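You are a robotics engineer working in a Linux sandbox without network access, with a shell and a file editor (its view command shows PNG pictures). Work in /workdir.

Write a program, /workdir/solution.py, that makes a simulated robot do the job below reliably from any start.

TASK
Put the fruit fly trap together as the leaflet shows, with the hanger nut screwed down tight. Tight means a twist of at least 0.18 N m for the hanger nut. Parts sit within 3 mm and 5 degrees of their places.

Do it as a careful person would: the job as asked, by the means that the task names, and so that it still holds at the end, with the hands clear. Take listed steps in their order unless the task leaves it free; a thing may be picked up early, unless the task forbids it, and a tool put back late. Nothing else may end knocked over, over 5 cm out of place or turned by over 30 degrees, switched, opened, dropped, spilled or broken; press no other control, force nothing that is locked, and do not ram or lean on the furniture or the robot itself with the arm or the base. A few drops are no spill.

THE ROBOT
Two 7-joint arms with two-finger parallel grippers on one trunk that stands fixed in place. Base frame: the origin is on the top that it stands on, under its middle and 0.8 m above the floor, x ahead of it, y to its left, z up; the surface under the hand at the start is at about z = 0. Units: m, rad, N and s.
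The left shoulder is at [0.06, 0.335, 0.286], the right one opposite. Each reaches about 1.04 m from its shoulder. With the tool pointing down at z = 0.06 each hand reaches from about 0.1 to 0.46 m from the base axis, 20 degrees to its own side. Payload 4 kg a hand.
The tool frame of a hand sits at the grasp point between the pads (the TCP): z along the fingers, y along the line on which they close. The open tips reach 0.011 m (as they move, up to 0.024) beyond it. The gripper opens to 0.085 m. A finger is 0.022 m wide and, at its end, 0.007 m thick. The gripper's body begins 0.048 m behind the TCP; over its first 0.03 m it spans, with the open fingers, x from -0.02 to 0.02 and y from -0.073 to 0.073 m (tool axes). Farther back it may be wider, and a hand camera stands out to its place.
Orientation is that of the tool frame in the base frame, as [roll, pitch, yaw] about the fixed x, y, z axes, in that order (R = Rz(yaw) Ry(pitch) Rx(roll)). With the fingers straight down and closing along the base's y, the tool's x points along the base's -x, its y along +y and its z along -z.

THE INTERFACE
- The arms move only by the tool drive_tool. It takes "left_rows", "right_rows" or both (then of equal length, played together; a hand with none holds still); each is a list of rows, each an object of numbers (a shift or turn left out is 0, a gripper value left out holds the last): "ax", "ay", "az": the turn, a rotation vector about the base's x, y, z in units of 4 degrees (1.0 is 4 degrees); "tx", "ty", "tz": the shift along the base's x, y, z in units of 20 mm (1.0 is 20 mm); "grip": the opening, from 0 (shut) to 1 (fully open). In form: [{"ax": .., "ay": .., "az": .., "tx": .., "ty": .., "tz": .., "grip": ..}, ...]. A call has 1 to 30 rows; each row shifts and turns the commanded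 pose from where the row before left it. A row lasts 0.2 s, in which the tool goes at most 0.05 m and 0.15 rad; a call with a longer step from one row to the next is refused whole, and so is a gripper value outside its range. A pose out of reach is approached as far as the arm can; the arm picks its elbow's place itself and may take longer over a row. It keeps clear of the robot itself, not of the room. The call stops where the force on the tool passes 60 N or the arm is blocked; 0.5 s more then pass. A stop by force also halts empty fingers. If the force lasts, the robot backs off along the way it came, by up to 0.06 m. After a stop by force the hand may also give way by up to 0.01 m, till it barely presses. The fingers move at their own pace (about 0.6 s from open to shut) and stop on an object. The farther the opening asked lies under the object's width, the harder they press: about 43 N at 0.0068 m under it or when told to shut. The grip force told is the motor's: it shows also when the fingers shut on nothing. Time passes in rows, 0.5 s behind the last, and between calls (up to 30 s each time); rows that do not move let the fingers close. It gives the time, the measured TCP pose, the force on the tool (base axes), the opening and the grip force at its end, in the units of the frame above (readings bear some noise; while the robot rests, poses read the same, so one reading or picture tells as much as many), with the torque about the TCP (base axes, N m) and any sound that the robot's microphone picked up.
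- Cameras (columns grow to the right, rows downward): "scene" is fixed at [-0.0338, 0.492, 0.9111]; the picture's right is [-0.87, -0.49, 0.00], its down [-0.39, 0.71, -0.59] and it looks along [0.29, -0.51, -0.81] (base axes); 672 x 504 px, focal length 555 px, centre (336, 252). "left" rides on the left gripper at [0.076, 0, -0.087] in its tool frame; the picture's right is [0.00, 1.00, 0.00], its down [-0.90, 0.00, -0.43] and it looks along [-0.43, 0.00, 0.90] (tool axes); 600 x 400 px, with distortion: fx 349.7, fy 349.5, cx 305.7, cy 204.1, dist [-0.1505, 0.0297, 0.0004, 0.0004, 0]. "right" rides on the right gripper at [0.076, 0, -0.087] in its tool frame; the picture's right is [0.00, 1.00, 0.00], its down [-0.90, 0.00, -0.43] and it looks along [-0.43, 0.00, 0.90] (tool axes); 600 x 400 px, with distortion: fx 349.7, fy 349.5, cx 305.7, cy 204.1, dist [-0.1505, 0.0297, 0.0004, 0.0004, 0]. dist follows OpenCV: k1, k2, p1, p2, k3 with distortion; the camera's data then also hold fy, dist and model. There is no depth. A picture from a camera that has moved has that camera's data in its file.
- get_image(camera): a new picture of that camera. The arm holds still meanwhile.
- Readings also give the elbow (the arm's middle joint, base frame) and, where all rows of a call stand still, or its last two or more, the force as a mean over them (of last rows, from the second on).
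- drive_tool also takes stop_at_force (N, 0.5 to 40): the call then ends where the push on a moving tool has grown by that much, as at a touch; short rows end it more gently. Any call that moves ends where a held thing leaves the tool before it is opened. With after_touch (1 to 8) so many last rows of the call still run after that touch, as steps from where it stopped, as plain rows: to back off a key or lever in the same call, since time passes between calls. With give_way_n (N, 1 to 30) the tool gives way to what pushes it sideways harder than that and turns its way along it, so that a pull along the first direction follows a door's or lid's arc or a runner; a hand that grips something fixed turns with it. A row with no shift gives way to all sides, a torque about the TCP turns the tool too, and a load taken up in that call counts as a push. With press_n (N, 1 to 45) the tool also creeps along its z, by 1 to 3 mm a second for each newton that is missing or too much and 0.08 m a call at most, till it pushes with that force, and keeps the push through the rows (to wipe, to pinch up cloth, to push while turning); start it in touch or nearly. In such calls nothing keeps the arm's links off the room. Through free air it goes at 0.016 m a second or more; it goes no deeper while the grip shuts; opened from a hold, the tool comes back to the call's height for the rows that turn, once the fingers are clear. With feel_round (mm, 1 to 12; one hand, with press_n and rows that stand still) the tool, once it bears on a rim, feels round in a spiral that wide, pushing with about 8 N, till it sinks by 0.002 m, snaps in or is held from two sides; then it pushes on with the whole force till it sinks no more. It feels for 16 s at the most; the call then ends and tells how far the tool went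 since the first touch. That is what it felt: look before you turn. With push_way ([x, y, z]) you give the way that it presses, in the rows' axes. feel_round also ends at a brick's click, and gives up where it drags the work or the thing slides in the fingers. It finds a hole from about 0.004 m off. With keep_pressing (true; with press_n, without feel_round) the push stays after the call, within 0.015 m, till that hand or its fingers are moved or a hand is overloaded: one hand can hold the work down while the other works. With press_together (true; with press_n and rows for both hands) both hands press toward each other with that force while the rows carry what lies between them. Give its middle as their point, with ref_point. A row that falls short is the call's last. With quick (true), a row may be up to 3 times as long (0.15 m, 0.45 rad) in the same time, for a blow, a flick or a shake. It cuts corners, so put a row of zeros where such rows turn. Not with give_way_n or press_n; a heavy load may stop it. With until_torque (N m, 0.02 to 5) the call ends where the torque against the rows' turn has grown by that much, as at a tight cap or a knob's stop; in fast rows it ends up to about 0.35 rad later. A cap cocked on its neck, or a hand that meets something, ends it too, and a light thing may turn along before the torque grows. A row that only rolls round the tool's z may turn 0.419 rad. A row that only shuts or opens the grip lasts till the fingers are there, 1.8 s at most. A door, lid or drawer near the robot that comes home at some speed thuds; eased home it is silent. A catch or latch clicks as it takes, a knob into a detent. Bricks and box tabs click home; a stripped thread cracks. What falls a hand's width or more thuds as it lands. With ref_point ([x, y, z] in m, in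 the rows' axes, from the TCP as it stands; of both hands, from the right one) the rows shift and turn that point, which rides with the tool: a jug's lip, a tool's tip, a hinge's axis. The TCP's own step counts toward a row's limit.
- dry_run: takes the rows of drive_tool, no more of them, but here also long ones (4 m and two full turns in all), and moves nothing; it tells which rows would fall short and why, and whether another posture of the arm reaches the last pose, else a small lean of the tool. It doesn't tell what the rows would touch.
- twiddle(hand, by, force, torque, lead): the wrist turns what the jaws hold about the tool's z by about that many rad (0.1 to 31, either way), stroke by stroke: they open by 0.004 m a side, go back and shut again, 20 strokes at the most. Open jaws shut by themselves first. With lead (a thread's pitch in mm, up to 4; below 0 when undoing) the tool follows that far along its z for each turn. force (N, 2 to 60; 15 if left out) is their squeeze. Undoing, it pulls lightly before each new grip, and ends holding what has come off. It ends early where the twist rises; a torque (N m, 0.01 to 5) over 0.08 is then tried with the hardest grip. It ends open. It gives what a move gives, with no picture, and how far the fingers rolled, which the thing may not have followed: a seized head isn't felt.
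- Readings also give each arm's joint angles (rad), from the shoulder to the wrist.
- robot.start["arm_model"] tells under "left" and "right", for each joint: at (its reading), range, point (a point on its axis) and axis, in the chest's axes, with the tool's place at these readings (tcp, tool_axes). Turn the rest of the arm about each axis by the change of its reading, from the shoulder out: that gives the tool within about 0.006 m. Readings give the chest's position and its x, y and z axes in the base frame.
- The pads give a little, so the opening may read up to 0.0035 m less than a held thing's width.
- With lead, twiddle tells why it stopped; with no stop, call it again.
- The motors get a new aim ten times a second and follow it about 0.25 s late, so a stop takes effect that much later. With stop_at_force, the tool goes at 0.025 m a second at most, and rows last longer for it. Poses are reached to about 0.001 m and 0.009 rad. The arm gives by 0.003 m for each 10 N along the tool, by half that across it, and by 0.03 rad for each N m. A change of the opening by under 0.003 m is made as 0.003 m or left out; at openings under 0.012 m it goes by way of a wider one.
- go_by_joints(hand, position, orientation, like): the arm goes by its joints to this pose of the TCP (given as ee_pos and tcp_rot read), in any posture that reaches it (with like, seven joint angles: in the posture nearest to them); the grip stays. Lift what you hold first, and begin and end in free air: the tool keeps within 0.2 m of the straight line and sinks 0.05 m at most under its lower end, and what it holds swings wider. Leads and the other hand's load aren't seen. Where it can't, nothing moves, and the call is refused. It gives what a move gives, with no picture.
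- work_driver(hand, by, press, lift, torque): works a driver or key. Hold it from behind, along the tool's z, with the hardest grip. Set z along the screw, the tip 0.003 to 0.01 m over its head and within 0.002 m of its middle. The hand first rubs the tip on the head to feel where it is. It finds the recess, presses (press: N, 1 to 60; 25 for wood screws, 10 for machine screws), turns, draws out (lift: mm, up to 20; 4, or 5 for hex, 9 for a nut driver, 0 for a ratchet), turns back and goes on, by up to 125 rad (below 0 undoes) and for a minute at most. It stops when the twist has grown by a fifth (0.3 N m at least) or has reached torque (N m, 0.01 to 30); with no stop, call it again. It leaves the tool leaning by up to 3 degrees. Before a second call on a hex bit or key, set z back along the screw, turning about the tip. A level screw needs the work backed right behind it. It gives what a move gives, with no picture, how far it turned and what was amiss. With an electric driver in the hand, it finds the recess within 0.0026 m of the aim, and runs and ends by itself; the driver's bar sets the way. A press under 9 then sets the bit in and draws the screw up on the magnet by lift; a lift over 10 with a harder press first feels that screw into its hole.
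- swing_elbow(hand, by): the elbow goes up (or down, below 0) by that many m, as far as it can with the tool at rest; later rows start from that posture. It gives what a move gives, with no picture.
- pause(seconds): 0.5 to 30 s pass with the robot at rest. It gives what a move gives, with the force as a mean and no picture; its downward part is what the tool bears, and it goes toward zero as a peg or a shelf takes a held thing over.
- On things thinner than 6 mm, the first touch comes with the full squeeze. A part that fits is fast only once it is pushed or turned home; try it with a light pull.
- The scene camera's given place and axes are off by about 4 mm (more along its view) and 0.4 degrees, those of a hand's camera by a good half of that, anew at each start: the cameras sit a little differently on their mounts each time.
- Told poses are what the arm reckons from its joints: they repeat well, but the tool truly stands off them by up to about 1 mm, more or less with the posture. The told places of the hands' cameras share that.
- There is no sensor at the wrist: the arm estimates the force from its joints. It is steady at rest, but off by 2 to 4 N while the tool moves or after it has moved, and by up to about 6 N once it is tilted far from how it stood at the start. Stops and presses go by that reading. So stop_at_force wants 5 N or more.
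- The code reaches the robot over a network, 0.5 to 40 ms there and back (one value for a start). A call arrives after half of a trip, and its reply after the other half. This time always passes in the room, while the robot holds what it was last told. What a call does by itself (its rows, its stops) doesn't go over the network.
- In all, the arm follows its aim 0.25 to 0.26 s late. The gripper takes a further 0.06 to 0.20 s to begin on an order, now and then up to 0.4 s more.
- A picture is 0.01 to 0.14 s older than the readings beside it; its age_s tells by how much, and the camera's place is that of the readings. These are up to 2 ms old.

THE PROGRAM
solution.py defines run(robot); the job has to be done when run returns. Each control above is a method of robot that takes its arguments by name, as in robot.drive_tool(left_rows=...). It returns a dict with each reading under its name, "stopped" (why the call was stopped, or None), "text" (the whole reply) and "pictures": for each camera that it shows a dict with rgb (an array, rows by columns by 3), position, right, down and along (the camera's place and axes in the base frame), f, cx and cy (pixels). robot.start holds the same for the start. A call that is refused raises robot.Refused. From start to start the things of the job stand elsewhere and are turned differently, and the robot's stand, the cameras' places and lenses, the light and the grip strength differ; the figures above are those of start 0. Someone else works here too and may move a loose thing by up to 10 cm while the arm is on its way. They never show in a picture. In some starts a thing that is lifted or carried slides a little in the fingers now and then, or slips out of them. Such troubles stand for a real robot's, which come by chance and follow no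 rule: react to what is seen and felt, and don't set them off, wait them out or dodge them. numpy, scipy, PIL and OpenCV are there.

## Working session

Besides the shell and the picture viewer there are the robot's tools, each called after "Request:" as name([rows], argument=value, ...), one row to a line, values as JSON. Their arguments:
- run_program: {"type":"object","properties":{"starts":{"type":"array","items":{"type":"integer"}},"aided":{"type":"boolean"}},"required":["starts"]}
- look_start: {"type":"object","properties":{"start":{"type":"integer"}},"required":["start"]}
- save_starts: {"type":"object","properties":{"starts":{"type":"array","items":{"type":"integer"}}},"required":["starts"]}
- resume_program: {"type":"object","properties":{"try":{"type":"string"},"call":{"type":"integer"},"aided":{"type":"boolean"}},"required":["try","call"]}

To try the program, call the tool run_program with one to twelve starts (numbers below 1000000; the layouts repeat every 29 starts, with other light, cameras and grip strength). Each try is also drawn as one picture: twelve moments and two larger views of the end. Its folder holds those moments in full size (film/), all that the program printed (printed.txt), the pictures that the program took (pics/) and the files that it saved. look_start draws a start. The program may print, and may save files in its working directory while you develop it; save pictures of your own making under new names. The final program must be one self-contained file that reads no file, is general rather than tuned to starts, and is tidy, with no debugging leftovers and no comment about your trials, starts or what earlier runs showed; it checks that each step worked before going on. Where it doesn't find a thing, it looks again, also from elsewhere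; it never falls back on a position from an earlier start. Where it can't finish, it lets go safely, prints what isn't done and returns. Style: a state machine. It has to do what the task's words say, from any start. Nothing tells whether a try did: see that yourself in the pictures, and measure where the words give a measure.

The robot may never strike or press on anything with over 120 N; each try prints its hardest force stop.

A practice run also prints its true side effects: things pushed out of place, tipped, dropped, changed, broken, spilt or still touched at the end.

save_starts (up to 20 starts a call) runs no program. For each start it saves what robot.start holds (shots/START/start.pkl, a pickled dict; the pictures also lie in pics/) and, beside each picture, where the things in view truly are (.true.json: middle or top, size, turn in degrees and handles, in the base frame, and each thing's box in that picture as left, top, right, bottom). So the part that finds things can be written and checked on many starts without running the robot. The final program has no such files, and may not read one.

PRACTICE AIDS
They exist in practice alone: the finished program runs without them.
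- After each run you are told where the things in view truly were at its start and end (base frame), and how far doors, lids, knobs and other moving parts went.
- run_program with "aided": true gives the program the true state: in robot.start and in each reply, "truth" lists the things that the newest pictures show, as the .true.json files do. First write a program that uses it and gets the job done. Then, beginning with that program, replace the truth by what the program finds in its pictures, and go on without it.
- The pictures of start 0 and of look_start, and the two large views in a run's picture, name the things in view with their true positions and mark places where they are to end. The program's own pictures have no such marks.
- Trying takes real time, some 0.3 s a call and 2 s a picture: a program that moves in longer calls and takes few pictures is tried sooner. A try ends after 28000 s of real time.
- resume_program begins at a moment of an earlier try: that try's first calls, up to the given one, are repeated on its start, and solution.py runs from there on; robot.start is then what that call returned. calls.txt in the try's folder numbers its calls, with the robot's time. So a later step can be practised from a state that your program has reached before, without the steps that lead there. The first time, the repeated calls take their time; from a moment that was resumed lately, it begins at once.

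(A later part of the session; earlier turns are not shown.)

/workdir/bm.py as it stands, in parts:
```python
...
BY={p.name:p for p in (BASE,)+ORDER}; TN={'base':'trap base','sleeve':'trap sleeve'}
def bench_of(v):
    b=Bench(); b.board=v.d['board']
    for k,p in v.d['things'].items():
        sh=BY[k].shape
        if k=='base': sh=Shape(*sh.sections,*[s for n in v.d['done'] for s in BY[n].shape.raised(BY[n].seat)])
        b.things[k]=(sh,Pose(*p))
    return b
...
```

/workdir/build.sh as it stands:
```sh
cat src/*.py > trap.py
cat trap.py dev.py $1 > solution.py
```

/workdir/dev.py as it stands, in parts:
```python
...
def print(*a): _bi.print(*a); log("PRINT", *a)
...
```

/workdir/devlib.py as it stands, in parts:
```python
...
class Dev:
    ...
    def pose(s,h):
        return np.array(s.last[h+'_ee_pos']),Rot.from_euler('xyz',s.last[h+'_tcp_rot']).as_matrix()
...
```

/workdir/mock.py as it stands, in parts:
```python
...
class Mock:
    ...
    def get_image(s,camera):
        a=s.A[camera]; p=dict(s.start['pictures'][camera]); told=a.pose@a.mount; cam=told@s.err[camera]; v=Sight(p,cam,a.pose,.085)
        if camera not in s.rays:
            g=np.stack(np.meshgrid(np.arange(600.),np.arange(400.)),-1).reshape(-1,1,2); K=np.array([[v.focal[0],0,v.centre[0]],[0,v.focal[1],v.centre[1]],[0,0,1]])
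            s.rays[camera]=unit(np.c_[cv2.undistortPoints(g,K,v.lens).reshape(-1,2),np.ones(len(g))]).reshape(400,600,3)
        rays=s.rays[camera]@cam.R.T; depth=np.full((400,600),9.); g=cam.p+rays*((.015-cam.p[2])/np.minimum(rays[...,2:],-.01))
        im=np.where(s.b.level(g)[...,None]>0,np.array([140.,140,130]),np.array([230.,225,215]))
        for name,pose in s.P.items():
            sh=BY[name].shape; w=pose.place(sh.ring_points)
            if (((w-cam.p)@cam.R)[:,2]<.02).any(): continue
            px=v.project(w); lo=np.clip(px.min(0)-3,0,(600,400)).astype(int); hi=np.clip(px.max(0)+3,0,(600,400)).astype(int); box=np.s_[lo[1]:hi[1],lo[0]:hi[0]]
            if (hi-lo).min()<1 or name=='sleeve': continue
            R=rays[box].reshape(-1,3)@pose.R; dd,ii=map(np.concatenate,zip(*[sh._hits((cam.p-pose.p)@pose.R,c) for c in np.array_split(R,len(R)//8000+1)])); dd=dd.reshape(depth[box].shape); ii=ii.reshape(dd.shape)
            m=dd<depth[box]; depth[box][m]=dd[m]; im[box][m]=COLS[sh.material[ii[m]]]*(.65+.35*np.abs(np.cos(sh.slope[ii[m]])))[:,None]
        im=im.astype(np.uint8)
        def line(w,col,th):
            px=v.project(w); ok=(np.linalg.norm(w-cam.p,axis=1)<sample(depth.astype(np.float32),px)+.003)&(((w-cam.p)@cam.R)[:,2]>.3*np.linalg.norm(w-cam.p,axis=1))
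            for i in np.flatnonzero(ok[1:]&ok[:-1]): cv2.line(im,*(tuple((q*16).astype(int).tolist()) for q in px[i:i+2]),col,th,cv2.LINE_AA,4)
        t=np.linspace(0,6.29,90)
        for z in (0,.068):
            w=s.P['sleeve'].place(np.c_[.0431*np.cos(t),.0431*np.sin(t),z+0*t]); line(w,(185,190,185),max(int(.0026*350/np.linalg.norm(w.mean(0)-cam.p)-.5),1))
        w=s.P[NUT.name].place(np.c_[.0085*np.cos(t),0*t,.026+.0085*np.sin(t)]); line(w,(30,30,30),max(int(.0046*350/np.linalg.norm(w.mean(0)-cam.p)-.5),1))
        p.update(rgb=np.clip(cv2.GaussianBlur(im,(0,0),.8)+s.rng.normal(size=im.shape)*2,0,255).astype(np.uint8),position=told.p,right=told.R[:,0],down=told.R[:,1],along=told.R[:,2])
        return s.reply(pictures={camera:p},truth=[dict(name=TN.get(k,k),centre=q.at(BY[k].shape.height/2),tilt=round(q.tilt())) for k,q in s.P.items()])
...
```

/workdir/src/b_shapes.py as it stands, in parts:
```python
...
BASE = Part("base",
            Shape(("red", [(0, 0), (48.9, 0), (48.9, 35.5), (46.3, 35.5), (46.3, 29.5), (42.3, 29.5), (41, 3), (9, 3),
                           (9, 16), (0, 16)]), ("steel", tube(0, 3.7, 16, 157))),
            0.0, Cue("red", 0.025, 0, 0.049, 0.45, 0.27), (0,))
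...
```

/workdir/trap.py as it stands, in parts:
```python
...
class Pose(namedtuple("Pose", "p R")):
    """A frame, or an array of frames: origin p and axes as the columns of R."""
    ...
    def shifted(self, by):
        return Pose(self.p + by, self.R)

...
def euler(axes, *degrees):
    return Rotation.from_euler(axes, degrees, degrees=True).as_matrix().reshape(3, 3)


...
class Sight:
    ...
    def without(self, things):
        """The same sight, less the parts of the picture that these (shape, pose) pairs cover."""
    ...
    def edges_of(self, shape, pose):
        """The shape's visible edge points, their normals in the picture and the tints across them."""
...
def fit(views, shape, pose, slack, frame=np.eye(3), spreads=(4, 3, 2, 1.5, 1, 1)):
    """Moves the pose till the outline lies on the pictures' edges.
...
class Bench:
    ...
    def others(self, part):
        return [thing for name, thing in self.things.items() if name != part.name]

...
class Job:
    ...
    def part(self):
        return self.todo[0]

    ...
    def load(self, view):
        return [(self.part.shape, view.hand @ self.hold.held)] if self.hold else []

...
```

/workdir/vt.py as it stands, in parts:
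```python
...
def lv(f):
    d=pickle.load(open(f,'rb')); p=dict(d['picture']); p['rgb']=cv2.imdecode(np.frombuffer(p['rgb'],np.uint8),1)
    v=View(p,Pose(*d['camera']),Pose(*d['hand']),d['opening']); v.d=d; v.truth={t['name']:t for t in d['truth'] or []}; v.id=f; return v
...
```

```bash
cd /workdir && cat > bt.py <<'EOF'
from bm import *
rng=np.random.default_rng(0); R={}
for f in sorted(glob.glob(f'runs/{sys.argv[1]}/v*.pkl')):
    d=pickle.load(open(f,'rb'))
    if d['state']!='thread' or '025_start2/' in f: continue
    v=lv(f); b=bench_of(v); part=BY[d['part']]; known,pose=b.things['base']
    W=[v.without(b.others(BASE)+[(part.shape,v.hand@Pose(*v.d['held']))])]; sl=(0.002,0.002,0.001,0.01,0.01,0.01)
    n=len(W[0].edges_of(known,pose)[0]); r=fit(W,known,pose,sl)
    fs=[fit(W,known,pose.shifted(euler('z',rng.uniform(0,360))[:,0]*rng.uniform(.015,.1)),sl).support for k in range(3)]
    R.setdefault(part.name,[]).append('%d:%.2f/%.2f'%(n,r.support,max(fs)))
for k,v in R.items(): print(k,*v)
EOF
export OMP_NUM_THREADS=1; (python bt.py '025*' > o1.txt; python bi.py '025_start14' >> o1.txt;  python bi.py '025_start27' | tail -12 >> o1.txt) & python t8.py 0 29 > o2.txt; wait; cat o1.txt | cut -c1-170; cat o2.txt
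```

```text
strainer disc 0:0.00/0.00 0:0.00/0.08 0:0.00/0.11 0:0.00/0.06 0:0.00/0.08 0:0.00/0.07 0:0.00/0.00
lure holder 16:0.92/0.16 69:0.76/0.25 18:0.92/0.20 17:0.93/0.06 18:0.00/0.14 12:0.00/0.09 50:0.73/0.10 22:0.84/0.06 48:0.82/0.09
lure ring 415:0.53/0.20 292:0.59/0.20 148:0.61/0.23 137:0.71/0.06 144:0.65/0.20 412:0.49/0.18
sleeve 631:0.44/0.06 649:0.45/0.07 634:0.51/0.11 644:0.44/0.11 627:0.41/0.16 714:0.39/0.07
entry plate 0:0.00/0.11 0:0.00/0.03 0:0.00/0.08 0:0.00/0.04 0:0.00/0.33 0:0.00/0.08
rain shield 0:0.00/0.04 0:0.00/0.06 0:0.00/0.04 0:0.00/0.02 0:0.00/0.00 0:0.00/0.00
hanger nut 83:0.62/0.02 82:0.57/0.06 94:0.60/0.05 94:0.60/0.05 95:0.59/0.02
025_start14/v017 align strainer dis known 0.75 grown 0.28 | moved: wide 0.75 e0 near 0.11 | part 0.17 [-0.1 -0.  -1.2] t0.8
025_start14/v020 inspect strainer dis known 0.74 grown 0.65 | moved: wide 0.65 e0 near 0.19 | part 0.57 [ 0.1 -0.6  0.6] t0.2
025_start14/v025 align lure holder known 0.64 grown 0.60 | moved: wide 0.64 e1 near 0.08 | part 0.23 [-0.2  0.1  0.6] t1.1
025_start14/v028 inspect lure holder known 0.51 grown 0.62 | moved: wide 0.62 e0 near 0.08 | part 0.52 [-0.8  0.2  3.3] t4.3
025_start14/v033 align lure holder known 0.54 grown 0.50 | moved: wide 0.54 e0 near 0.03 | part 0.19 [ 0.3 -0.1  0.6] t2.0
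025_start14/v036 inspect lure holder known 0.43 grown 0.53 | moved: wide 0.53 e0 near 0.17 | part 0.48 [-0.3  0.1 -1.2] t0.7
025_start14/v046 align lure ring known 0.64 grown 0.60 | moved: wide 0.64 e1 near 0.18 | part 0.28 [-0.7  0.  10.5] t1.0
025_start14/v049 inspect lure ring known 0.61 grown 0.64 | moved: wide 0.64 e0 near 0.16 | part 0.52 [-0.3  0.9  0.3] t1.6
025_start14/v054 align sleeve known 0.54 grown 0.51 | moved: wide 0.54 e1 near 0.11 | part 0.46 [-0.2 -0.   2.4] t0.8
025_start14/v057 inspect sleeve known 0.42 grown 0.57 | moved: wide 0.57 e1 near 0.10 | part 0.70 [-0.7  0.2  0.1] t0.6
025_start14/v062 align entry plate known 0.59 grown 0.31 | moved: wide 0.59 e1 near 0.15 | part 0.19 [-0.7  0.8 15.1] t1.7
025_start14/v065 inspect entry plate known 0.23 grown 0.76 | moved: wide 0.76 e0 near 0.07 | part 0.89 [ 0.  -0.1  0.1] t0.1
025_start14/v070 align rain shield known 0.80 grown 0.25 | moved: wide 0.80 e0 near 0.12 | part 0.12 [-0.6 -0.2  0.4] t0.7
025_start14/v073 inspect rain shield known 0.27 grown 0.63 | moved: wide 0.63 e0 near 0.03 | part 0.68 [ 0.  -0.1  0.3] t0.3
025_start14/v089 align hanger nut known 0.59 grown 0.49 | moved: wide 0.59 e1 near 0.03 | part 0.14 [-1.  -1.5  2.3] t0.5
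025_start14/v092 inspect hanger nut known 0.54 grown 0.53 | moved: wide 0.53 e0 near 0.04 | part 0.51 [-0.1  0.1  6.6] t1.4
025_start14/v097 inspect hanger nut known 0.54 grown 0.54 | moved: wide 0.54 e0 near 0.06 | part 0.51 [-0.  -0.1  6. ] t1.3
025_start14/v108 inspect hanger nut known 0.56 grown 0.57 | moved: wide 0.57 e0 near 0.06 | part 0.54 [-0.4 -0.   6.8] t2.4
025_start27/v041 inspect lure ring known 0.54 grown 0.57 | moved: wide 0.57 e0 near 0.17 | part 0.54 [-1.1 -0.9 -0. ] t1.8
025_start27/v046 align sleeve known 0.53 grown 0.48 | moved: wide 0.53 e1 near 0.19 | part 0.44 [ 0.1 -0.3  2.9] t0.6
025_start27/v049 inspect sleeve known 0.43 grown 0.58 | moved: wide 0.58 e1 near 0.14 | part 0.69 [-0.1 -0.2  0.1] t0.3
025_start27/v054 align entry plate known 0.58 grown 0.32 | moved: wide 0.58 e1 near 0.11 | part 0.19 [-0.3 -0.3 15.7] t1.0
025_start27/v057 inspect entry plate known 0.21 grown 0.70 | moved: wide 0.70 e0 near 0.07 | part 0.84 [ 0.1 -0.1  0.1] t0.2
025_start27/v062 align rain shield known 0.72 grown 0.22 | moved: wide 0.72 e0 near 0.10 | part 0.12 [-0.1  0.  -1.5] t0.1
025_start27/v065 inspect rain shield known 0.23 grown 0.65 | moved: wide 0.65 e0 near 0.04 | part 0.72 [ 0.  -0.  -0.2] t0.2
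025_start27/v078 align hanger nut known 0.62 grown 0.52 | moved: wide 0.62 e0 near 0.06 | part 0.10 [ 0.3 -0.8 12.3] t1.0
025_start27/v086 align hanger nut known 0.61 grown 0.51 | moved: wide 0.61 e0 near 0.10 | part 0.13 [-0.9 -0.2 11.5] t0.7
025_start27/v089 inspect hanger nut known 0.53 grown 0.54 | moved: wide 0.54 e0 near 0.09 | part 0.52 [0.1 0.  7.5] t1.4
025_start27/v094 inspect hanger nut known 0.54 grown 0.54 | moved: wide 0.54 e0 near 0.05 | part 0.53 [-0.1  0.   6.7] t0.9
025_start27/v099 inspect hanger nut known 0.54 grown 0.55 | moved: wide 0.55 e0 near 0.06 | part 0.50 [-0.2  0.4  5.9] t1.3
0: | dis 0.8 r g37 h135 | hol 1.8 r g37 h90 | rin 2.7 r g55 h17 | sle 0.4 l g22 h-150 | pla 0.6 l g37 h-150 | shi 0.8 l g37 h105 | nut 4.9 r g64 h-131 >(0.23,-0.22,t0) 0.5 l g0 h154 8s
1: | dis 0.8 r g37 h165 | hol 1.6 r g37 h-90 | rin 0.9 r g37 h165 | sle 0.5 l g22 h-150 | pla 0.6 l g37 h-150 | shi 0.9 r g37 h135 6s
2: | dis 0.7 r g37 h135 | hol 1.6 r g37 h-90 | rin 2.6 r g55 h-4 | sle 0.4 r g22 h150 | pla 0.6 l g37 h-150 | shi 0.9 r g37 h135 | nut 10.8 r g-125 h-86 >(0.27,-0.11,t90) 4.7 r g64 h-45 >(0.23,-0.17,t0) 0.4 l g0 h159 11s
3: | dis 0.9 r g37 h165 | hol 1.8 r g37 h-90 | rin 0.7 r g37 h180 | sle 0.5 r g22 h150 | pla 0.7 l g37 h-150 | shi 0.9 r g37 h135 | nut 4.9 r g64 h31 >(0.23,-0.12,t0) 0.3 l g0 h163 8s
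4: | hol 1.9 l g37 h-15 | rin 0.8 r g37 h135 | sle 0.5 r g22 h135 | pla 0.6 l g37 h-150 | shi 0.8 r g37 h135 | nut 9.0 l g-90 h160 >(0.22,-0.07,t90) 4.5 l g64 h0 >(0.28,-0.12,t0) 0.5 l g0 h-73 10s
5: | dis 0.7 r g37 h135 | hol 1.4 r g37 h-75 | rin 1.4 l g46 h-172 | sle 0.6 l g22 h-150 | pla 0.7 l g37 h-150 | shi 0.9 l g37 h135 | nut 6.8 l g-26 h110 >(0.28,-0.07,t0) 0.3 l g0 h175 8s
6: | dis 0.9 l g37 h-135 | hol 2.1 r g37 h90 | rin 1.1 l g37 h-165 | sle 0.4 r g22 h165 | pla 0.6 l g37 h-150 | shi 0.8 r g37 h150 | nut NONE 5s
7: | dis 0.7 r g37 h135 | hol 6.1 l g-35 h12 >(0.31,-0.20,t0) 0.8 r g37 h-90 | rin 0.8 r g37 h150 | sle 0.4 r g22 h150 | pla 0.6 l g37 h-150 | shi 0.9 l g37 h120 10s
8: | dis 0.7 r g37 h135 | hol 0.8 r g37 h135 | rin 2.7 r g55 h2 | sle 0.5 l g22 h-150 | pla 0.6 r g37 h165 | shi 0.8 r g37 h150 | nut 10.1 l g90 h118 >(0.30,-0.12,t90) 4.2 l g64 h-180 >(0.28,-0.12,t0) 0.2 l g0 h-167 10s
9: | dis 0.7 r g37 h135 | hol 0.8 r g37 h135 | rin 0.8 r g37 h180 | sle 0.5 l g22 h-150 | pla 0.6 l g37 h-150 | shi 0.9 r g37 h135 | nut 4.6 l g64 h-47 >(0.28,-0.12,t0) 0.4 l g0 h-113 8s
10: | dis 0.7 r g37 h135 | hol 0.8 r g37 h-105 | rin 0.7 r g37 h180 | sle 0.6 r g22 h135 | pla 0.6 r g37 h135 | shi 0.9 l g37 h135 | nut 4.8 l g55 h-16 >(0.23,-0.12,t0) 0.4 l g0 h-98 8s
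11: | dis 0.7 r g37 h135 | hol 1.4 r g37 h-75 | rin 1.2 l g46 h173 | sle 0.7 l g22 h-150 | pla 0.6 r g37 h150 | shi 1.1 l g37 h165 | nut 5.9 l g-35 h-134 >(0.31,0.03,t0) 0.6 r g0 h135 8s
12: | dis 0.8 r g37 h150 | hol 1.6 r g37 h-90 | rin 3.8 r g55 h6 | sle 0.5 r g22 h150 | pla 0.6 l g37 h-150 | shi 0.8 r g37 h150 5s
13: | dis 0.8 r g37 h135 | hol 1.2 r g37 h-105 | rin 0.9 l g37 h-150 | sle 0.4 r g22 h165 | pla 0.6 l g37 h-150 | shi 0.8 r g37 h135 | nut 5.4 l g64 h-49 >(0.24,-0.12,t0) 0.2 l g0 h169 8s
14: | dis 0.7 r g37 h135 | hol 1.6 r g37 h-90 | rin 2.6 r g55 h0 | sle 0.5 l g22 h-150 | pla 0.6 l g37 h-150 | shi 0.9 r g37 h135 | nut 4.6 l g-35 h119 >(0.28,-0.12,t0) 0.4 l g0 h-100 7s
15: | dis 0.8 r g37 h135 | hol 0.7 l g37 h-165 | rin 2.9 r g55 h8 | sle 0.4 r g22 h165 | pla 0.6 l g37 h-150 | nut 5.0 l g64 h-111 >(0.23,-0.12,t0) 0.3 l g0 h162 6s
16: | dis 0.7 r g37 h135 | hol 0.8 r g37 h165 | rin 0.8 r g37 h150 | sle 0.5 l g22 h-150 | pla 0.6 r g37 h165 | shi 0.8 r g37 h150 5s
17: | dis 0.8 r g37 h-90 | hol 0.8 l g37 h180 | rin 0.8 r g37 h150 | sle 0.5 r g22 h135 | pla 0.6 l g37 h-150 | shi 0.8 r g37 h150 | nut 9.3 l g-90 h124 >(0.22,-0.07,t90) 4.5 l g64 h-0 >(0.28,-0.12,t0) 0.3 l g0 h-136 10s
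18: | dis 0.9 r g37 h-90 | rin 0.8 r g37 h165 | sle 0.4 r g22 h165 | pla 0.7 l g37 h-150 | shi 0.9 r g37 h135 | nut 8.7 l g145 h144 >(0.17,-0.08,t90) 4.4 r g64 h30 >(0.18,0.18,t0) 0.4 r g0 h129 9s
19: | dis 0.9 r g37 h-90 | hol 1.8 r g37 h-90 | rin 0.9 r g37 h165 | sle 0.4 r g22 h165 | pla 0.7 r g37 h180 | shi 0.9 r g37 h135 | nut 8.9 r g-125 h-29 >(0.17,0.18,t90) 4.7 r g64 h-0 >(0.18,0.18,t0) 0.3 r g0 h167 12s
20: | dis 0.8 r g37 h165 | hol 1.6 r g37 h-90 | rin 0.9 r g37 h165 | sle 0.4 r g22 h165 | pla 0.6 l g37 h-150 | shi 0.9 l g37 h120 | nut 8.7 l g145 h101 >(0.22,-0.08,t90) 4.4 r g64 h30 >(0.23,-0.17,t0) 0.3 l g0 h-172 11s
21: | dis 0.8 r g37 h135 | hol 0.8 r g37 h-120 | rin 2.8 r g55 h-3 | sle 0.4 l g22 h-150 | pla 0.6 l g37 h-150 | shi 0.8 r g37 h135 | nut 5.0 l g55 h-79 >(0.23,0.13,t0) 0.2 r g0 h154 8s
22: | dis 1.0 r g37 h-120 | hol 1.3 r g37 h105 | rin 0.8 l g37 h-165 | sle 0.4 r g22 h165 | pla 0.6 l g37 h-150 | shi 0.8 r g37 h150 | nut 8.7 l g120 h132 >(0.25,0.18,t90) 4.4 r g64 h-165 >(0.18,0.13,t0) 0.3 r g0 h-159 9s
23: | dis 0.8 r g37 h-90 | hol 1.9 r g37 h105 | rin 0.8 r g37 h135 | sle 0.5 r g22 h150 | pla 0.6 l g37 h-150 | shi 0.9 r g37 h135 | nut 5.9 r g-26 h70 >(0.28,-0.12,t0) 0.3 l g0 h-125 8s
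24: | dis 0.7 r g37 h135 | hol 0.8 r g37 h-105 | rin 2.5 r g55 h7 | sle 0.4 r g22 h165 | pla 0.6 l g37 h-150 | shi 0.9 r g37 h135 | nut 8.6 l g120 h119 >(0.30,-0.11,t90) 4.2 l g64 h-150 >(0.28,-0.12,t0) 0.4 l g0 h-92 10s
25: | dis 1.0 r g37 h165 | hol 2.1 r g37 h90 | rin 4.9 l g68 h-2 >(0.18,-0.20,t0) 0.8 l g37 h-150 | sle 0.4 r g22 h150 | pla 0.6 l g37 h-150 | shi 0.8 r g37 h150 10s
26: | dis 0.7 r g37 h135 | hol 1.6 r g37 h-90 | sle 0.4 r g22 h165 | pla 0.6 l g37 h-150 | shi 0.9 r g37 h135 | nut 4.3 r g64 h177 >(0.23,-0.17,t0) 0.5 l g0 h147 7s
27: | dis 0.8 r g37 h135 | hol 5.3 l g-35 h-0 >(0.26,-0.22,t0) 0.7 r g37 h150 | rin 0.7 l g37 h-165 | sle 0.5 l g22 h-150 | pla 0.6 l g37 h-150 | shi 0.9 l g37 h150 | nut 5.4 r g64 h-109 >(0.23,-0.17,t0) 0.4 l g0 h161 14s
28: | dis 0.9 l g37 h-150 | hol 1.7 l g37 h-30 | rin 0.8 r g37 h120 | sle 0.4 r g22 h165 | pla 0.6 l g37 h-150 | shi 0.8 r g37 h135 | nut 9.3 r g-90 h127 >(0.22,0.13,t90) 4.5 l g64 h-15 >(0.23,-0.12,t0) 0.2 l g0 h174 10s
```

```bash
cd /workdir && export OMP_NUM_THREADS=1; sed -n 120,150p mock.py | cut -c1-250; sed -i 's/sh._hits((cam.p-pose.p)@pose.R,c)/sh._hits((cam.p-pose.p)@pose.R,c,True)/' mock.py; (timeout 560 python mock.py 0 > o1.txt 2>&1 & timeout 560 python mock.py 14 late:ring:1 slip:plate:2 > o2.txt 2>&1; wait); tail -25 o1.txt; tail -25 o2.txt
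```

```text
            m=dd<depth[box]; depth[box][m]=dd[m]; im[box][m]=COLS[sh.material[ii[m]]]*(.65+.35*np.abs(np.cos(sh.slope[ii[m]])))[:,None]
        im=im.astype(np.uint8)
        def line(w,col,th):
            px=v.project(w); ok=(np.linalg.norm(w-cam.p,axis=1)<sample(depth.astype(np.float32),px)+.003)&(((w-cam.p)@cam.R)[:,2]>.3*np.linalg.norm(w-cam.p,axis=1))
            for i in np.flatnonzero(ok[1:]&ok[:-1]): cv2.line(im,*(tuple((q*16).astype(int).tolist()) for q in px[i:i+2]),col,th,cv2.LINE_AA,4)
        t=np.linspace(0,6.29,90)
        for z in (0,.068):
            w=s.P['sleeve'].place(np.c_[.0431*np.cos(t),.0431*np.sin(t),z+0*t]); line(w,(185,190,185),max(int(.0026*350/np.linalg.norm(w.mean(0)-cam.p)-.5),1))
        w=s.P[NUT.name].place(np.c_[.0085*np.cos(t),0*t,.026+.0085*np.sin(t)]); line(w,(30,30,30),max(int(.0046*350/np.linalg.norm(w.mean(0)-cam.p)-.5),1))
        p.update(rgb=np.clip(cv2.GaussianBlur(im,(0,0),.8)+s.rng.normal(size=im.shape)*2,0,255).astype(np.uint8),position=told.p,right=told.R[:,0],down=told.R[:,1],along=told.R[:,2])
        return s.reply(pictures={camera:p},truth=[dict(name=TN.get(k,k),centre=q.at(BY[k].shape.height/2),tilt=round(q.tilt())) for k,q in s.P.items()])
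if __name__=='__main__':
    n=int(sys.argv[1]); m=Mock(n,sys.argv[2:]); spec=importlib.util.spec_from_file_location('sol','/workdir/solution.py'); os.makedirs(f'mk/{n}',exist_ok=True); os.chdir(f'mk/{n}')
    sol=importlib.util.module_from_spec(spec); spec.loader.exec_module(sol); sol.run(m); print(n,'t %.0f'%m.t,'on',len(m.on),'turns %.0f'%m.turns,'pics',sol._D['pic'],'calls',sol._D['n'],'cpu %.0f'%time.process_time())
** threaded strainer disc e 0.08
strainer disc: in place
** threaded lure holder e 0.02
lure holder: in place
** swing right room 0.062 low 0.241 [ 0.3  0.1 -0.   2.1 -0.   1.5 -0. ] [-1.   0.4 -0.9  2.2 -0.5  1.3  2.4]
** threaded lure ring e 0.06
lure ring: in place
sleeve: in place
** threaded entry plate e 0.07
entry plate: in place
** threaded rain shield e 0.11
rain shield: in place
** miss hanger nut e 7.82
** threaded hanger nut e 0.16
hanger nut: in place
The trap is together and the hanger nut is tight.
0 t 649 on 7 turns 2061 pics 74 calls 392 cpu 76
** swing right room 0.040 low 0.244 [ 0.8  0.3  0.1  1.7 -0.4  1.1 -1.7] [ 1.6  0.9  0.3  0.8  0.4  1.7 -1.9]
** threaded strainer disc e 0.08
strainer disc: in place
** swing right room 0.053 low 0.226 [ 0.7  0.7 -0.1  1.1 -0.4  1.4  1.7] [ 1.3  0.3  0.8  2.   0.4  1.3 -2.3]
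** threaded lure holder e 0.08
lure holder: in place
** moved lure ring [ 0.076 -0.001  0.   ]
lure ring, grasp: it is not between the fingers
** threaded lure ring e 0.07
lure ring: in place
sleeve: in place
** dropped entry plate [ 0.308 -0.08   0.045]
entry plate, grasp: the right arm was stopped: stopped: left the tool
** threaded entry plate e 0.05
entry plate: in place
** threaded rain shield e 0.02
rain shield: in place
** swing left room 0.032 low 0.233 [ 1.9  0.6  0.3  1.6  0.7  1.4 -2.2] [ 1.2  0.4  0.   1.5 -0.   1.2  0.6]
** miss hanger nut e 7.75
** threaded hanger nut e 0.26
hanger nut: in place
The trap is together and the hanger nut is tight.
14 t 749 on 7 turns 2058 pics 83 calls 445 cpu 84
```

```bash
cd /workdir && sh build.sh && wc -l trap.py solution.py && ls runs | tail -20
```

```text
  1402 trap.py
  1480 solution.py
  2882 total
015_start14
016_start14
017_start14
018_start14
019_start14
020_start14
021_start7
022_start2
023_start14
024_start14
024_start3
025_start0
025_start14
025_start18
025_start2
025_start27
025_start3
025_start7
025_start8
026_start0
```

```bash
cd /workdir && cat src/e_arm.py src/f_bench.py
```

```text
# ---------------------------------------------------------------- the arms

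class Trouble(Exception):
    """A step did not come off."""


class Chain:
    """One arm's kinematics, worked out for many postures at once."""

    def __init__(self, model, chest):
        self.rest, self.limits = np.array(model["at"]), np.array(model["range"])
        self.points, self.axes = np.array(model["point"]) + chest, unit(np.array(model["axis"]))
        self.tool = Pose(np.array(model["tcp"]) + chest, np.array(model["tool_axes"]).T)
        self.shoulder = np.r_[self.points[0, :2], self.points[1, 2]]
        self.upper, self.fore = (np.linalg.norm(self.points[i + 2] - self.points[i]) for i in (1, 3))
        self.hand = (self.tool.p - self.points[5]) @ self.tool.R[:, 2]
        self.sense = np.sign(self.axes[0, 2])

    def forward(self, joints):
        """The tool's poses, and the joints' points and axes."""
        frame, points, axes = Pose(np.zeros(3), np.eye(3)), [], []
        for point, axis, angle in zip(self.points, self.axes, (joints - self.rest).T):
            spin = turn(angle[:, None] * axis)
            frame = frame @ Pose(point - spin @ point, spin)
            points.append(frame.p + frame.R @ point)
            axes.append(frame.R @ axis)
        return frame @ self.tool, np.stack(points, 1), np.stack(axes, 1)

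    def _guess(self, goals):
        """Postures with the elbow straight up over the line from shoulder to wrist."""
        span = goals.at(-self.hand) - self.shoulder
        length = np.clip(np.linalg.norm(span, axis=1), 0.25, self.upper + self.fore - 0.01)
        bearing = np.arctan2(span[:, 1], span[:, 0])
        raised = np.arccos((self.upper ** 2 + length ** 2 - self.fore ** 2) / (2 * self.upper * length))
        joints = np.zeros((len(span), 7))
        joints[:, 0] = self.sense * bearing
        joints[:, 1] = np.arccos(unit(span)[:, 2]) - raised
        joints[:, 3] = np.arccos((length ** 2 - self.upper ** 2 - self.fore ** 2) / (2 * self.upper * self.fore))
        joints[:, 5] = 0.7
        heading = np.arctan2(goals.R[:, 0, 1], -goals.R[:, 1, 1])
        joints[:, 6] = self.sense * np.radians(wrapped(np.degrees(heading - bearing)))
        return joints

    def solve(self, goals, guess=None):
        """Postures for these tool poses, and the strain of each (inf where out of reach)."""
        joints = self._guess(goals) if guess is None else guess.copy()
        middle, half = self.limits.mean(1), np.diff(self.limits).ravel() / 2
        for iteration in range(36):
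            tool, points, axes = self.forward(joints)
            miss = np.c_[goals.p - tool.p, 0.3 * turn_between(tool.R, goals.R)]
            columns = np.concatenate([np.cross(axes, tool.p[:, None] - points), 0.3 * axes], 2)
            rows = np.swapaxes(columns, 1, 2)
            wish = -0.3 * ((joints - middle) / half) ** 7
            wish[:, :3] += 0.6 * np.cross(axes[:, :3], points[:, 3:4] - points[:, :3])[..., 2]
            wish *= iteration < 26
            left = miss[..., None] - rows @ wish[..., None]
            step = wish + (columns @ np.linalg.solve(rows @ columns + 2e-4 * np.eye(6), left))[..., 0]
            step *= np.minimum(1, 0.4 / np.abs(step).max(1, keepdims=True).clip(1e-9))
            joints = np.clip(joints + step, self.limits[:, 0] + 0.08, self.limits[:, 1] - 0.08)
        strain = (((joints - middle) / (0.92 * half)) ** 10).sum(1) + 10 * np.maximum(0.45 - points[:, 3, 2], 0)
        strain += 1.5 * np.exp(-(joints[:, 5] / 0.4) ** 2)
        return joints, np.where(np.linalg.norm(miss, axis=1) < 0.002, strain, np.inf)


class Arm:
    """One arm with its gripper and camera. `aim` is the pose last ordered, `pose` the one measured."""

    TRAVEL_HEIGHT = 0.265

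    def __init__(self, robot, name):
        self.robot, self.name = robot, name
        self.chain = Chain(robot.start["arm_model"][name], np.array(robot.start["chest position"]))
        self._read(robot.start)
        self.aim, self.mount_error = self.pose, Pose(np.zeros(3), np.eye(3))
        self.picture = robot.start["pictures"][name]
        self.mount = self.pose.inverse() @ told_camera(self.picture)
        self.side = np.sign(self.chain.shoulder[1])
        self.parking = Pose(np.array([0.1, 0.74 * self.side, 0.38]), hand_axes(0, 0))

    @property
    def parked(self):
        return np.linalg.norm(self.pose.p - self.parking.p) < 0.01

    def _read(self, reply):
        told = {key[len(self.name) + 1:]: value for key, value in reply.items() if key.startswith(self.name + "_")}
        self.pose = Pose(np.array(told["ee_pos"]), Rotation.from_euler("xyz", told["tcp_rot"]).as_matrix())
        self.joints, self.opening = np.array(told["joint angles"]), told["opening"]
        self.force, self.torque = np.array(told["contact_force"]), np.array(told["torque"])

    def drive(self, rows, **options):
        """Plays rows; tells why they were stopped, or None."""
        for first in range(0, len(rows), 30):
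            reply = self.robot.drive_tool(**{self.name + "_rows": rows[first:first + 30]}, **options)
            self._read(reply)
            if reply["stopped"] or "press_n" in options:
                self.aim = self.pose
            if reply["stopped"]:
                return reply["stopped"]
        return None

    def slide(self, *goals, step=0.04, **options):
        """Goes through the poses in straight lines, as far as it gets; tells why it was stopped, or None."""
        rows = []
        for goal in goals:
            shift, spin = goal.p - self.aim.p, turn_between(self.aim.R, goal.R)
            count = max(math.ceil(max(np.linalg.norm(shift) / step, np.linalg.norm(spin) / 0.13)), 1)
            rows += [row(shift / count, spin / count)] * count
            self.aim = goal
        stopped = self.drive(rows + [{}], **options)
        if not self.pose.near(self.aim, 0.003, 0.03):
            self.aim = self.pose
        return stopped

    def head_for(self, *goals, **options):
        """As slide, where nothing may get in the way."""
        stopped = self.slide(*goals, **options)
        if stopped:
            raise Trouble(f"the {self.name} arm was stopped: {stopped}")

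    def reach(self, *goals, **options):
        """As head_for, where it has to get all the way."""
        self.head_for(*goals, **options)
        self.confirm(goals[-1])

    def confirm(self, goal):
        if not self.pose.near(goal, 0.005, 0.05):
            raise Trouble(f"the {self.name} arm fell short of its goal")

    def lower(self, distance, step=0.005):
        """Goes straight down till it touches something; tells whether it did."""
        goal = self.aim.shifted(-distance * UP)
        touched = bool(self.slide(goal, step=step, stop_at_force=6))
        if not touched:
            self.confirm(goal)
        return touched

    def twist(self, degrees, press, **options):
        """Turns clockwise about the vertical while pressing down; tells why it was stopped, or None."""
        count = math.ceil(degrees / 10)
        return self.drive([row(np.zeros(3), -math.radians(degrees / count) * UP)] * count + [{}], press_n=press, **options)

    def high(self, pose):
        return pose.shifted(np.maximum(self.TRAVEL_HEIGHT - pose.p[..., 2:], 0) * UP)

    def rise(self):
        if self.aim.p[2] < self.TRAVEL_HEIGHT - 0.005:
            self.head_for(self.high(self.aim), step=0.025)

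    def swing(self, goal, posture):
        """Goes by the joints into this posture, or by rows that turn the hand the same way round."""
        try:
            self._read(self.robot.go_by_joints(hand=self.name, position=goal.p.tolist(), like=posture.tolist(),
                                               orientation=Rotation.from_matrix(goal.R).as_euler("xyz").tolist()))
            self.aim = goal if np.linalg.norm(self.pose.p - goal.p) < 0.003 else self.pose
        except self.robot.Refused:
            share = np.linspace(0, 1, 9)[1:-1, None]
            swept = self.chain.forward(self.joints + share * (posture - self.joints))[0].R
            self.head_for(*map(Pose, self.aim.p + share * (goal.p - self.aim.p), swept), goal)

    def grip(self, opening):
        self.drive([{"grip": opening / OPEN}])

    def holds(self, grip):
        return -0.0035 < self.opening - grip.width < 0.0025

    def look(self):
        picture = self.robot.get_image(camera=self.name)["pictures"][self.name]
        return View(picture, told_camera(picture) @ self.mount_error, self.pose, self.opening)

    def would_see(self, hand, points):
        """The share of these points that the camera would show with the open hand in this pose."""
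        return Sight(self.picture, hand @ self.mount, hand, OPEN).shows(points).mean()

    def facing(self, target, height, axes, pixel):
        """The hand's pose at this height that puts the target at this place in the picture (in focal lengths)."""
        ray, start = axes @ self.mount.R @ np.r_[pixel, 1], target - axes @ self.mount.p
        return Pose(start + ray * (height - start[..., 2:]) / ray[..., 2:], axes)


def row(shift, spin):
    values = np.r_[shift / 0.02, np.degrees(spin) / 4]
    return dict(zip(("tx", "ty", "tz", "ax", "ay", "az"), values.tolist()))


# ---------------------------------------------------------------- the work place

BOARD_HALF, BOARD_TOP = np.array([0.095, 0.38]), 0.015
# Upright keep-out cylinders as (x, y, radius, top): the robot's own posts in the base frame, and
# what stands round the board (grow bag, plant, scoop, sack), from the board's middle.
POSTS = np.array([(0.06, 0.33, 0.052, 0.4), (0.06, -0.33, 0.052, 0.4), (0.0, 0.0, 0.07, 1.0)])
ROUND_BOARD = np.array([(-0.156, 0.581, 0.168, 0.25), (0.265, 0.566, 0.18, 0.55), (0.05, -0.5, 0.1, 0.045),
                        (0.37, -0.23, 0.2, 0.22), (0.45, -0.25, 0.17, 0.48)])


def hand_balls(opening):
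    """Balls (x, y, z, radius) that fill the gripper, its camera and the wrist."""
    half, tip = opening / 2, fingertip(opening)
    pairs = [(x, half + 0.0035, tip - 0.0035, 0.0035) for x in (-0.0075, 0.0075)]
    pairs += [(x, half + 0.005, tip - 0.02, 0.006) for x in (-0.006, 0.006)]
    pairs += [(0, half + 0.013, tip - 0.042, 0.015), (0, half / 2 + 0.036, -0.05, 0.02), (0, 0.025, -0.075, 0.025),
              (0.081, 0.008, -0.097, 0.024), (0.055, 0.025, -0.155, 0.025)]
    singles = [(0, 0, -0.115, 0.04), (0.05, 0, -0.115, 0.02)] + [(0, 0, z, 0.05) for z in (-0.16, -0.21, -0.26, -0.31)]
    return np.array(pairs + [(x, -y, z, r) for x, y, z, r in pairs] + singles)


def columns_round(shape, pose):
    """Upright cylinders (x, y, radius, top) that enclose a posed shape."""
    points = pose.place(np.vstack([shape.ring_points, [0, 0, shape.height]]))
    found = []
    for top in np.unique(np.ceil(points[:, 2] / 0.004)) * 0.004:
        layer = points[points[:, 2] > top - 0.004, :2]
        middle = (layer.min(0) + layer.max(0)) / 2
        found.append((*middle, max(np.linalg.norm(layer - middle, axis=1).max(), 0.004), top))
    return np.array(found)


class Bench:
    """The board, and the room that the things on and round it leave for a hand."""

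    def __init__(self):
        self.board = np.array([0.26, 0.08])
        self.things, self.decoys = {}, []

    def trap(self):
        return self.things[BASE.name][1]

    def on_rod(self, pose):
        return np.linalg.norm((pose.p - self.trap().p)[:2]) < 0.015

    def others(self, part):
        return [thing for name, thing in self.things.items() if name != part.name]

    def extent(self):
        """The corners of the area in which parts are looked for."""
        return np.array([0.02, self.board[1] - 0.52]), self.board + (BOARD_HALF[0] - 0.005, 0.52)

    def lookouts(self, side):
        """Spots to look at that cover one side of that area: two on the board, and two before it."""
        return self.board + np.array([(-0.03, 0.14), (-0.03, 0.33), (-0.14, 0.27), (-0.14, 0.05)]) * (1, side)

    def fixtures(self):
        return np.vstack([POSTS, ROUND_BOARD + np.r_[self.board, 0, 0]])

    def may_hold(self, places):
        """Which of these places are neither taken by a fixture nor known to deceive."""
        barred = np.vstack([self.fixtures()[:, :3] + (0, 0, 0.015), *self.decoys])
        return (np.linalg.norm(places[:, None, :2] - barred[:, :2], axis=-1) > barred[:, 2]).all(1)

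    def level(self, xy):
        """The height of what bears a thing here."""
        return np.where((np.abs(xy[..., :2] - self.board) < BOARD_HALF).all(-1), BOARD_TOP, 0.0)

    def columns(self, without):
        loose = [columns_round(*thing) for name, thing in self.things.items() if name not in without]
        return np.vstack([self.fixtures(), *loose])

    def room(self, centres, radii, without=()):
        """The least gap between each set of balls and the things, the board and bench aside."""
        columns = self.columns(without)
        aside = np.linalg.norm(centres[..., None, :2] - columns[:, :2], axis=-1) - columns[:, 2]
        above = centres[..., None, 2] - columns[:, 3]
        gaps = np.hypot(np.maximum(aside, 0), np.maximum(above, 0)).min(-1)
        leaflet = self.board[0] + BOARD_HALF[0] + np.maximum(0.7 * centres[..., 2] - 0.016, 0.008)
        return (np.minimum(gaps, 0.82 * (leaflet - centres[..., 0])) - radii).min(-1)

    def headroom(self, centres, radii):
        """The least gap between each set of balls and the board or the bench."""
        aside = np.linalg.norm(np.maximum(np.abs(centres[..., :2] - self.board) - BOARD_HALF, 0), axis=-1)
        over_board = np.hypot(aside, np.maximum(centres[..., 2] - BOARD_TOP, 0))
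        return (np.minimum(over_board, centres[..., 2]) - radii).min(-1)

    def cost(self, arm, hands, openings, without=()):
        """How awkward each pose of the hand is; inf where it does not fit, or cannot be reached from above."""
        balls = np.unique(np.vstack([hand_balls(opening) for opening in openings]), axis=0)
        centres = hands.place(balls[:, :3])
        room = self.room(centres, balls[:, 3], without)
        fits = (room > 0.002) & (self.headroom(centres, balls[:, 3]) > 0.001)
        cost = np.where(fits, 60 * np.maximum(0.025 - room, 0), np.inf)
        if fits.any():
            low, joints = hands.pick(fits), None
            rise = arm.high(low).p - low.p
            shares = {0.0: 0.5, 0.4: 0.3, 1.0: 0.2} if rise.max() > 0.01 else {0.0: 1.0}
            for share, weight in shares.items():
                joints, strain = arm.chain.solve(low.shifted(share * rise), joints)
                cost[fits] += weight * strain
        return cost
```

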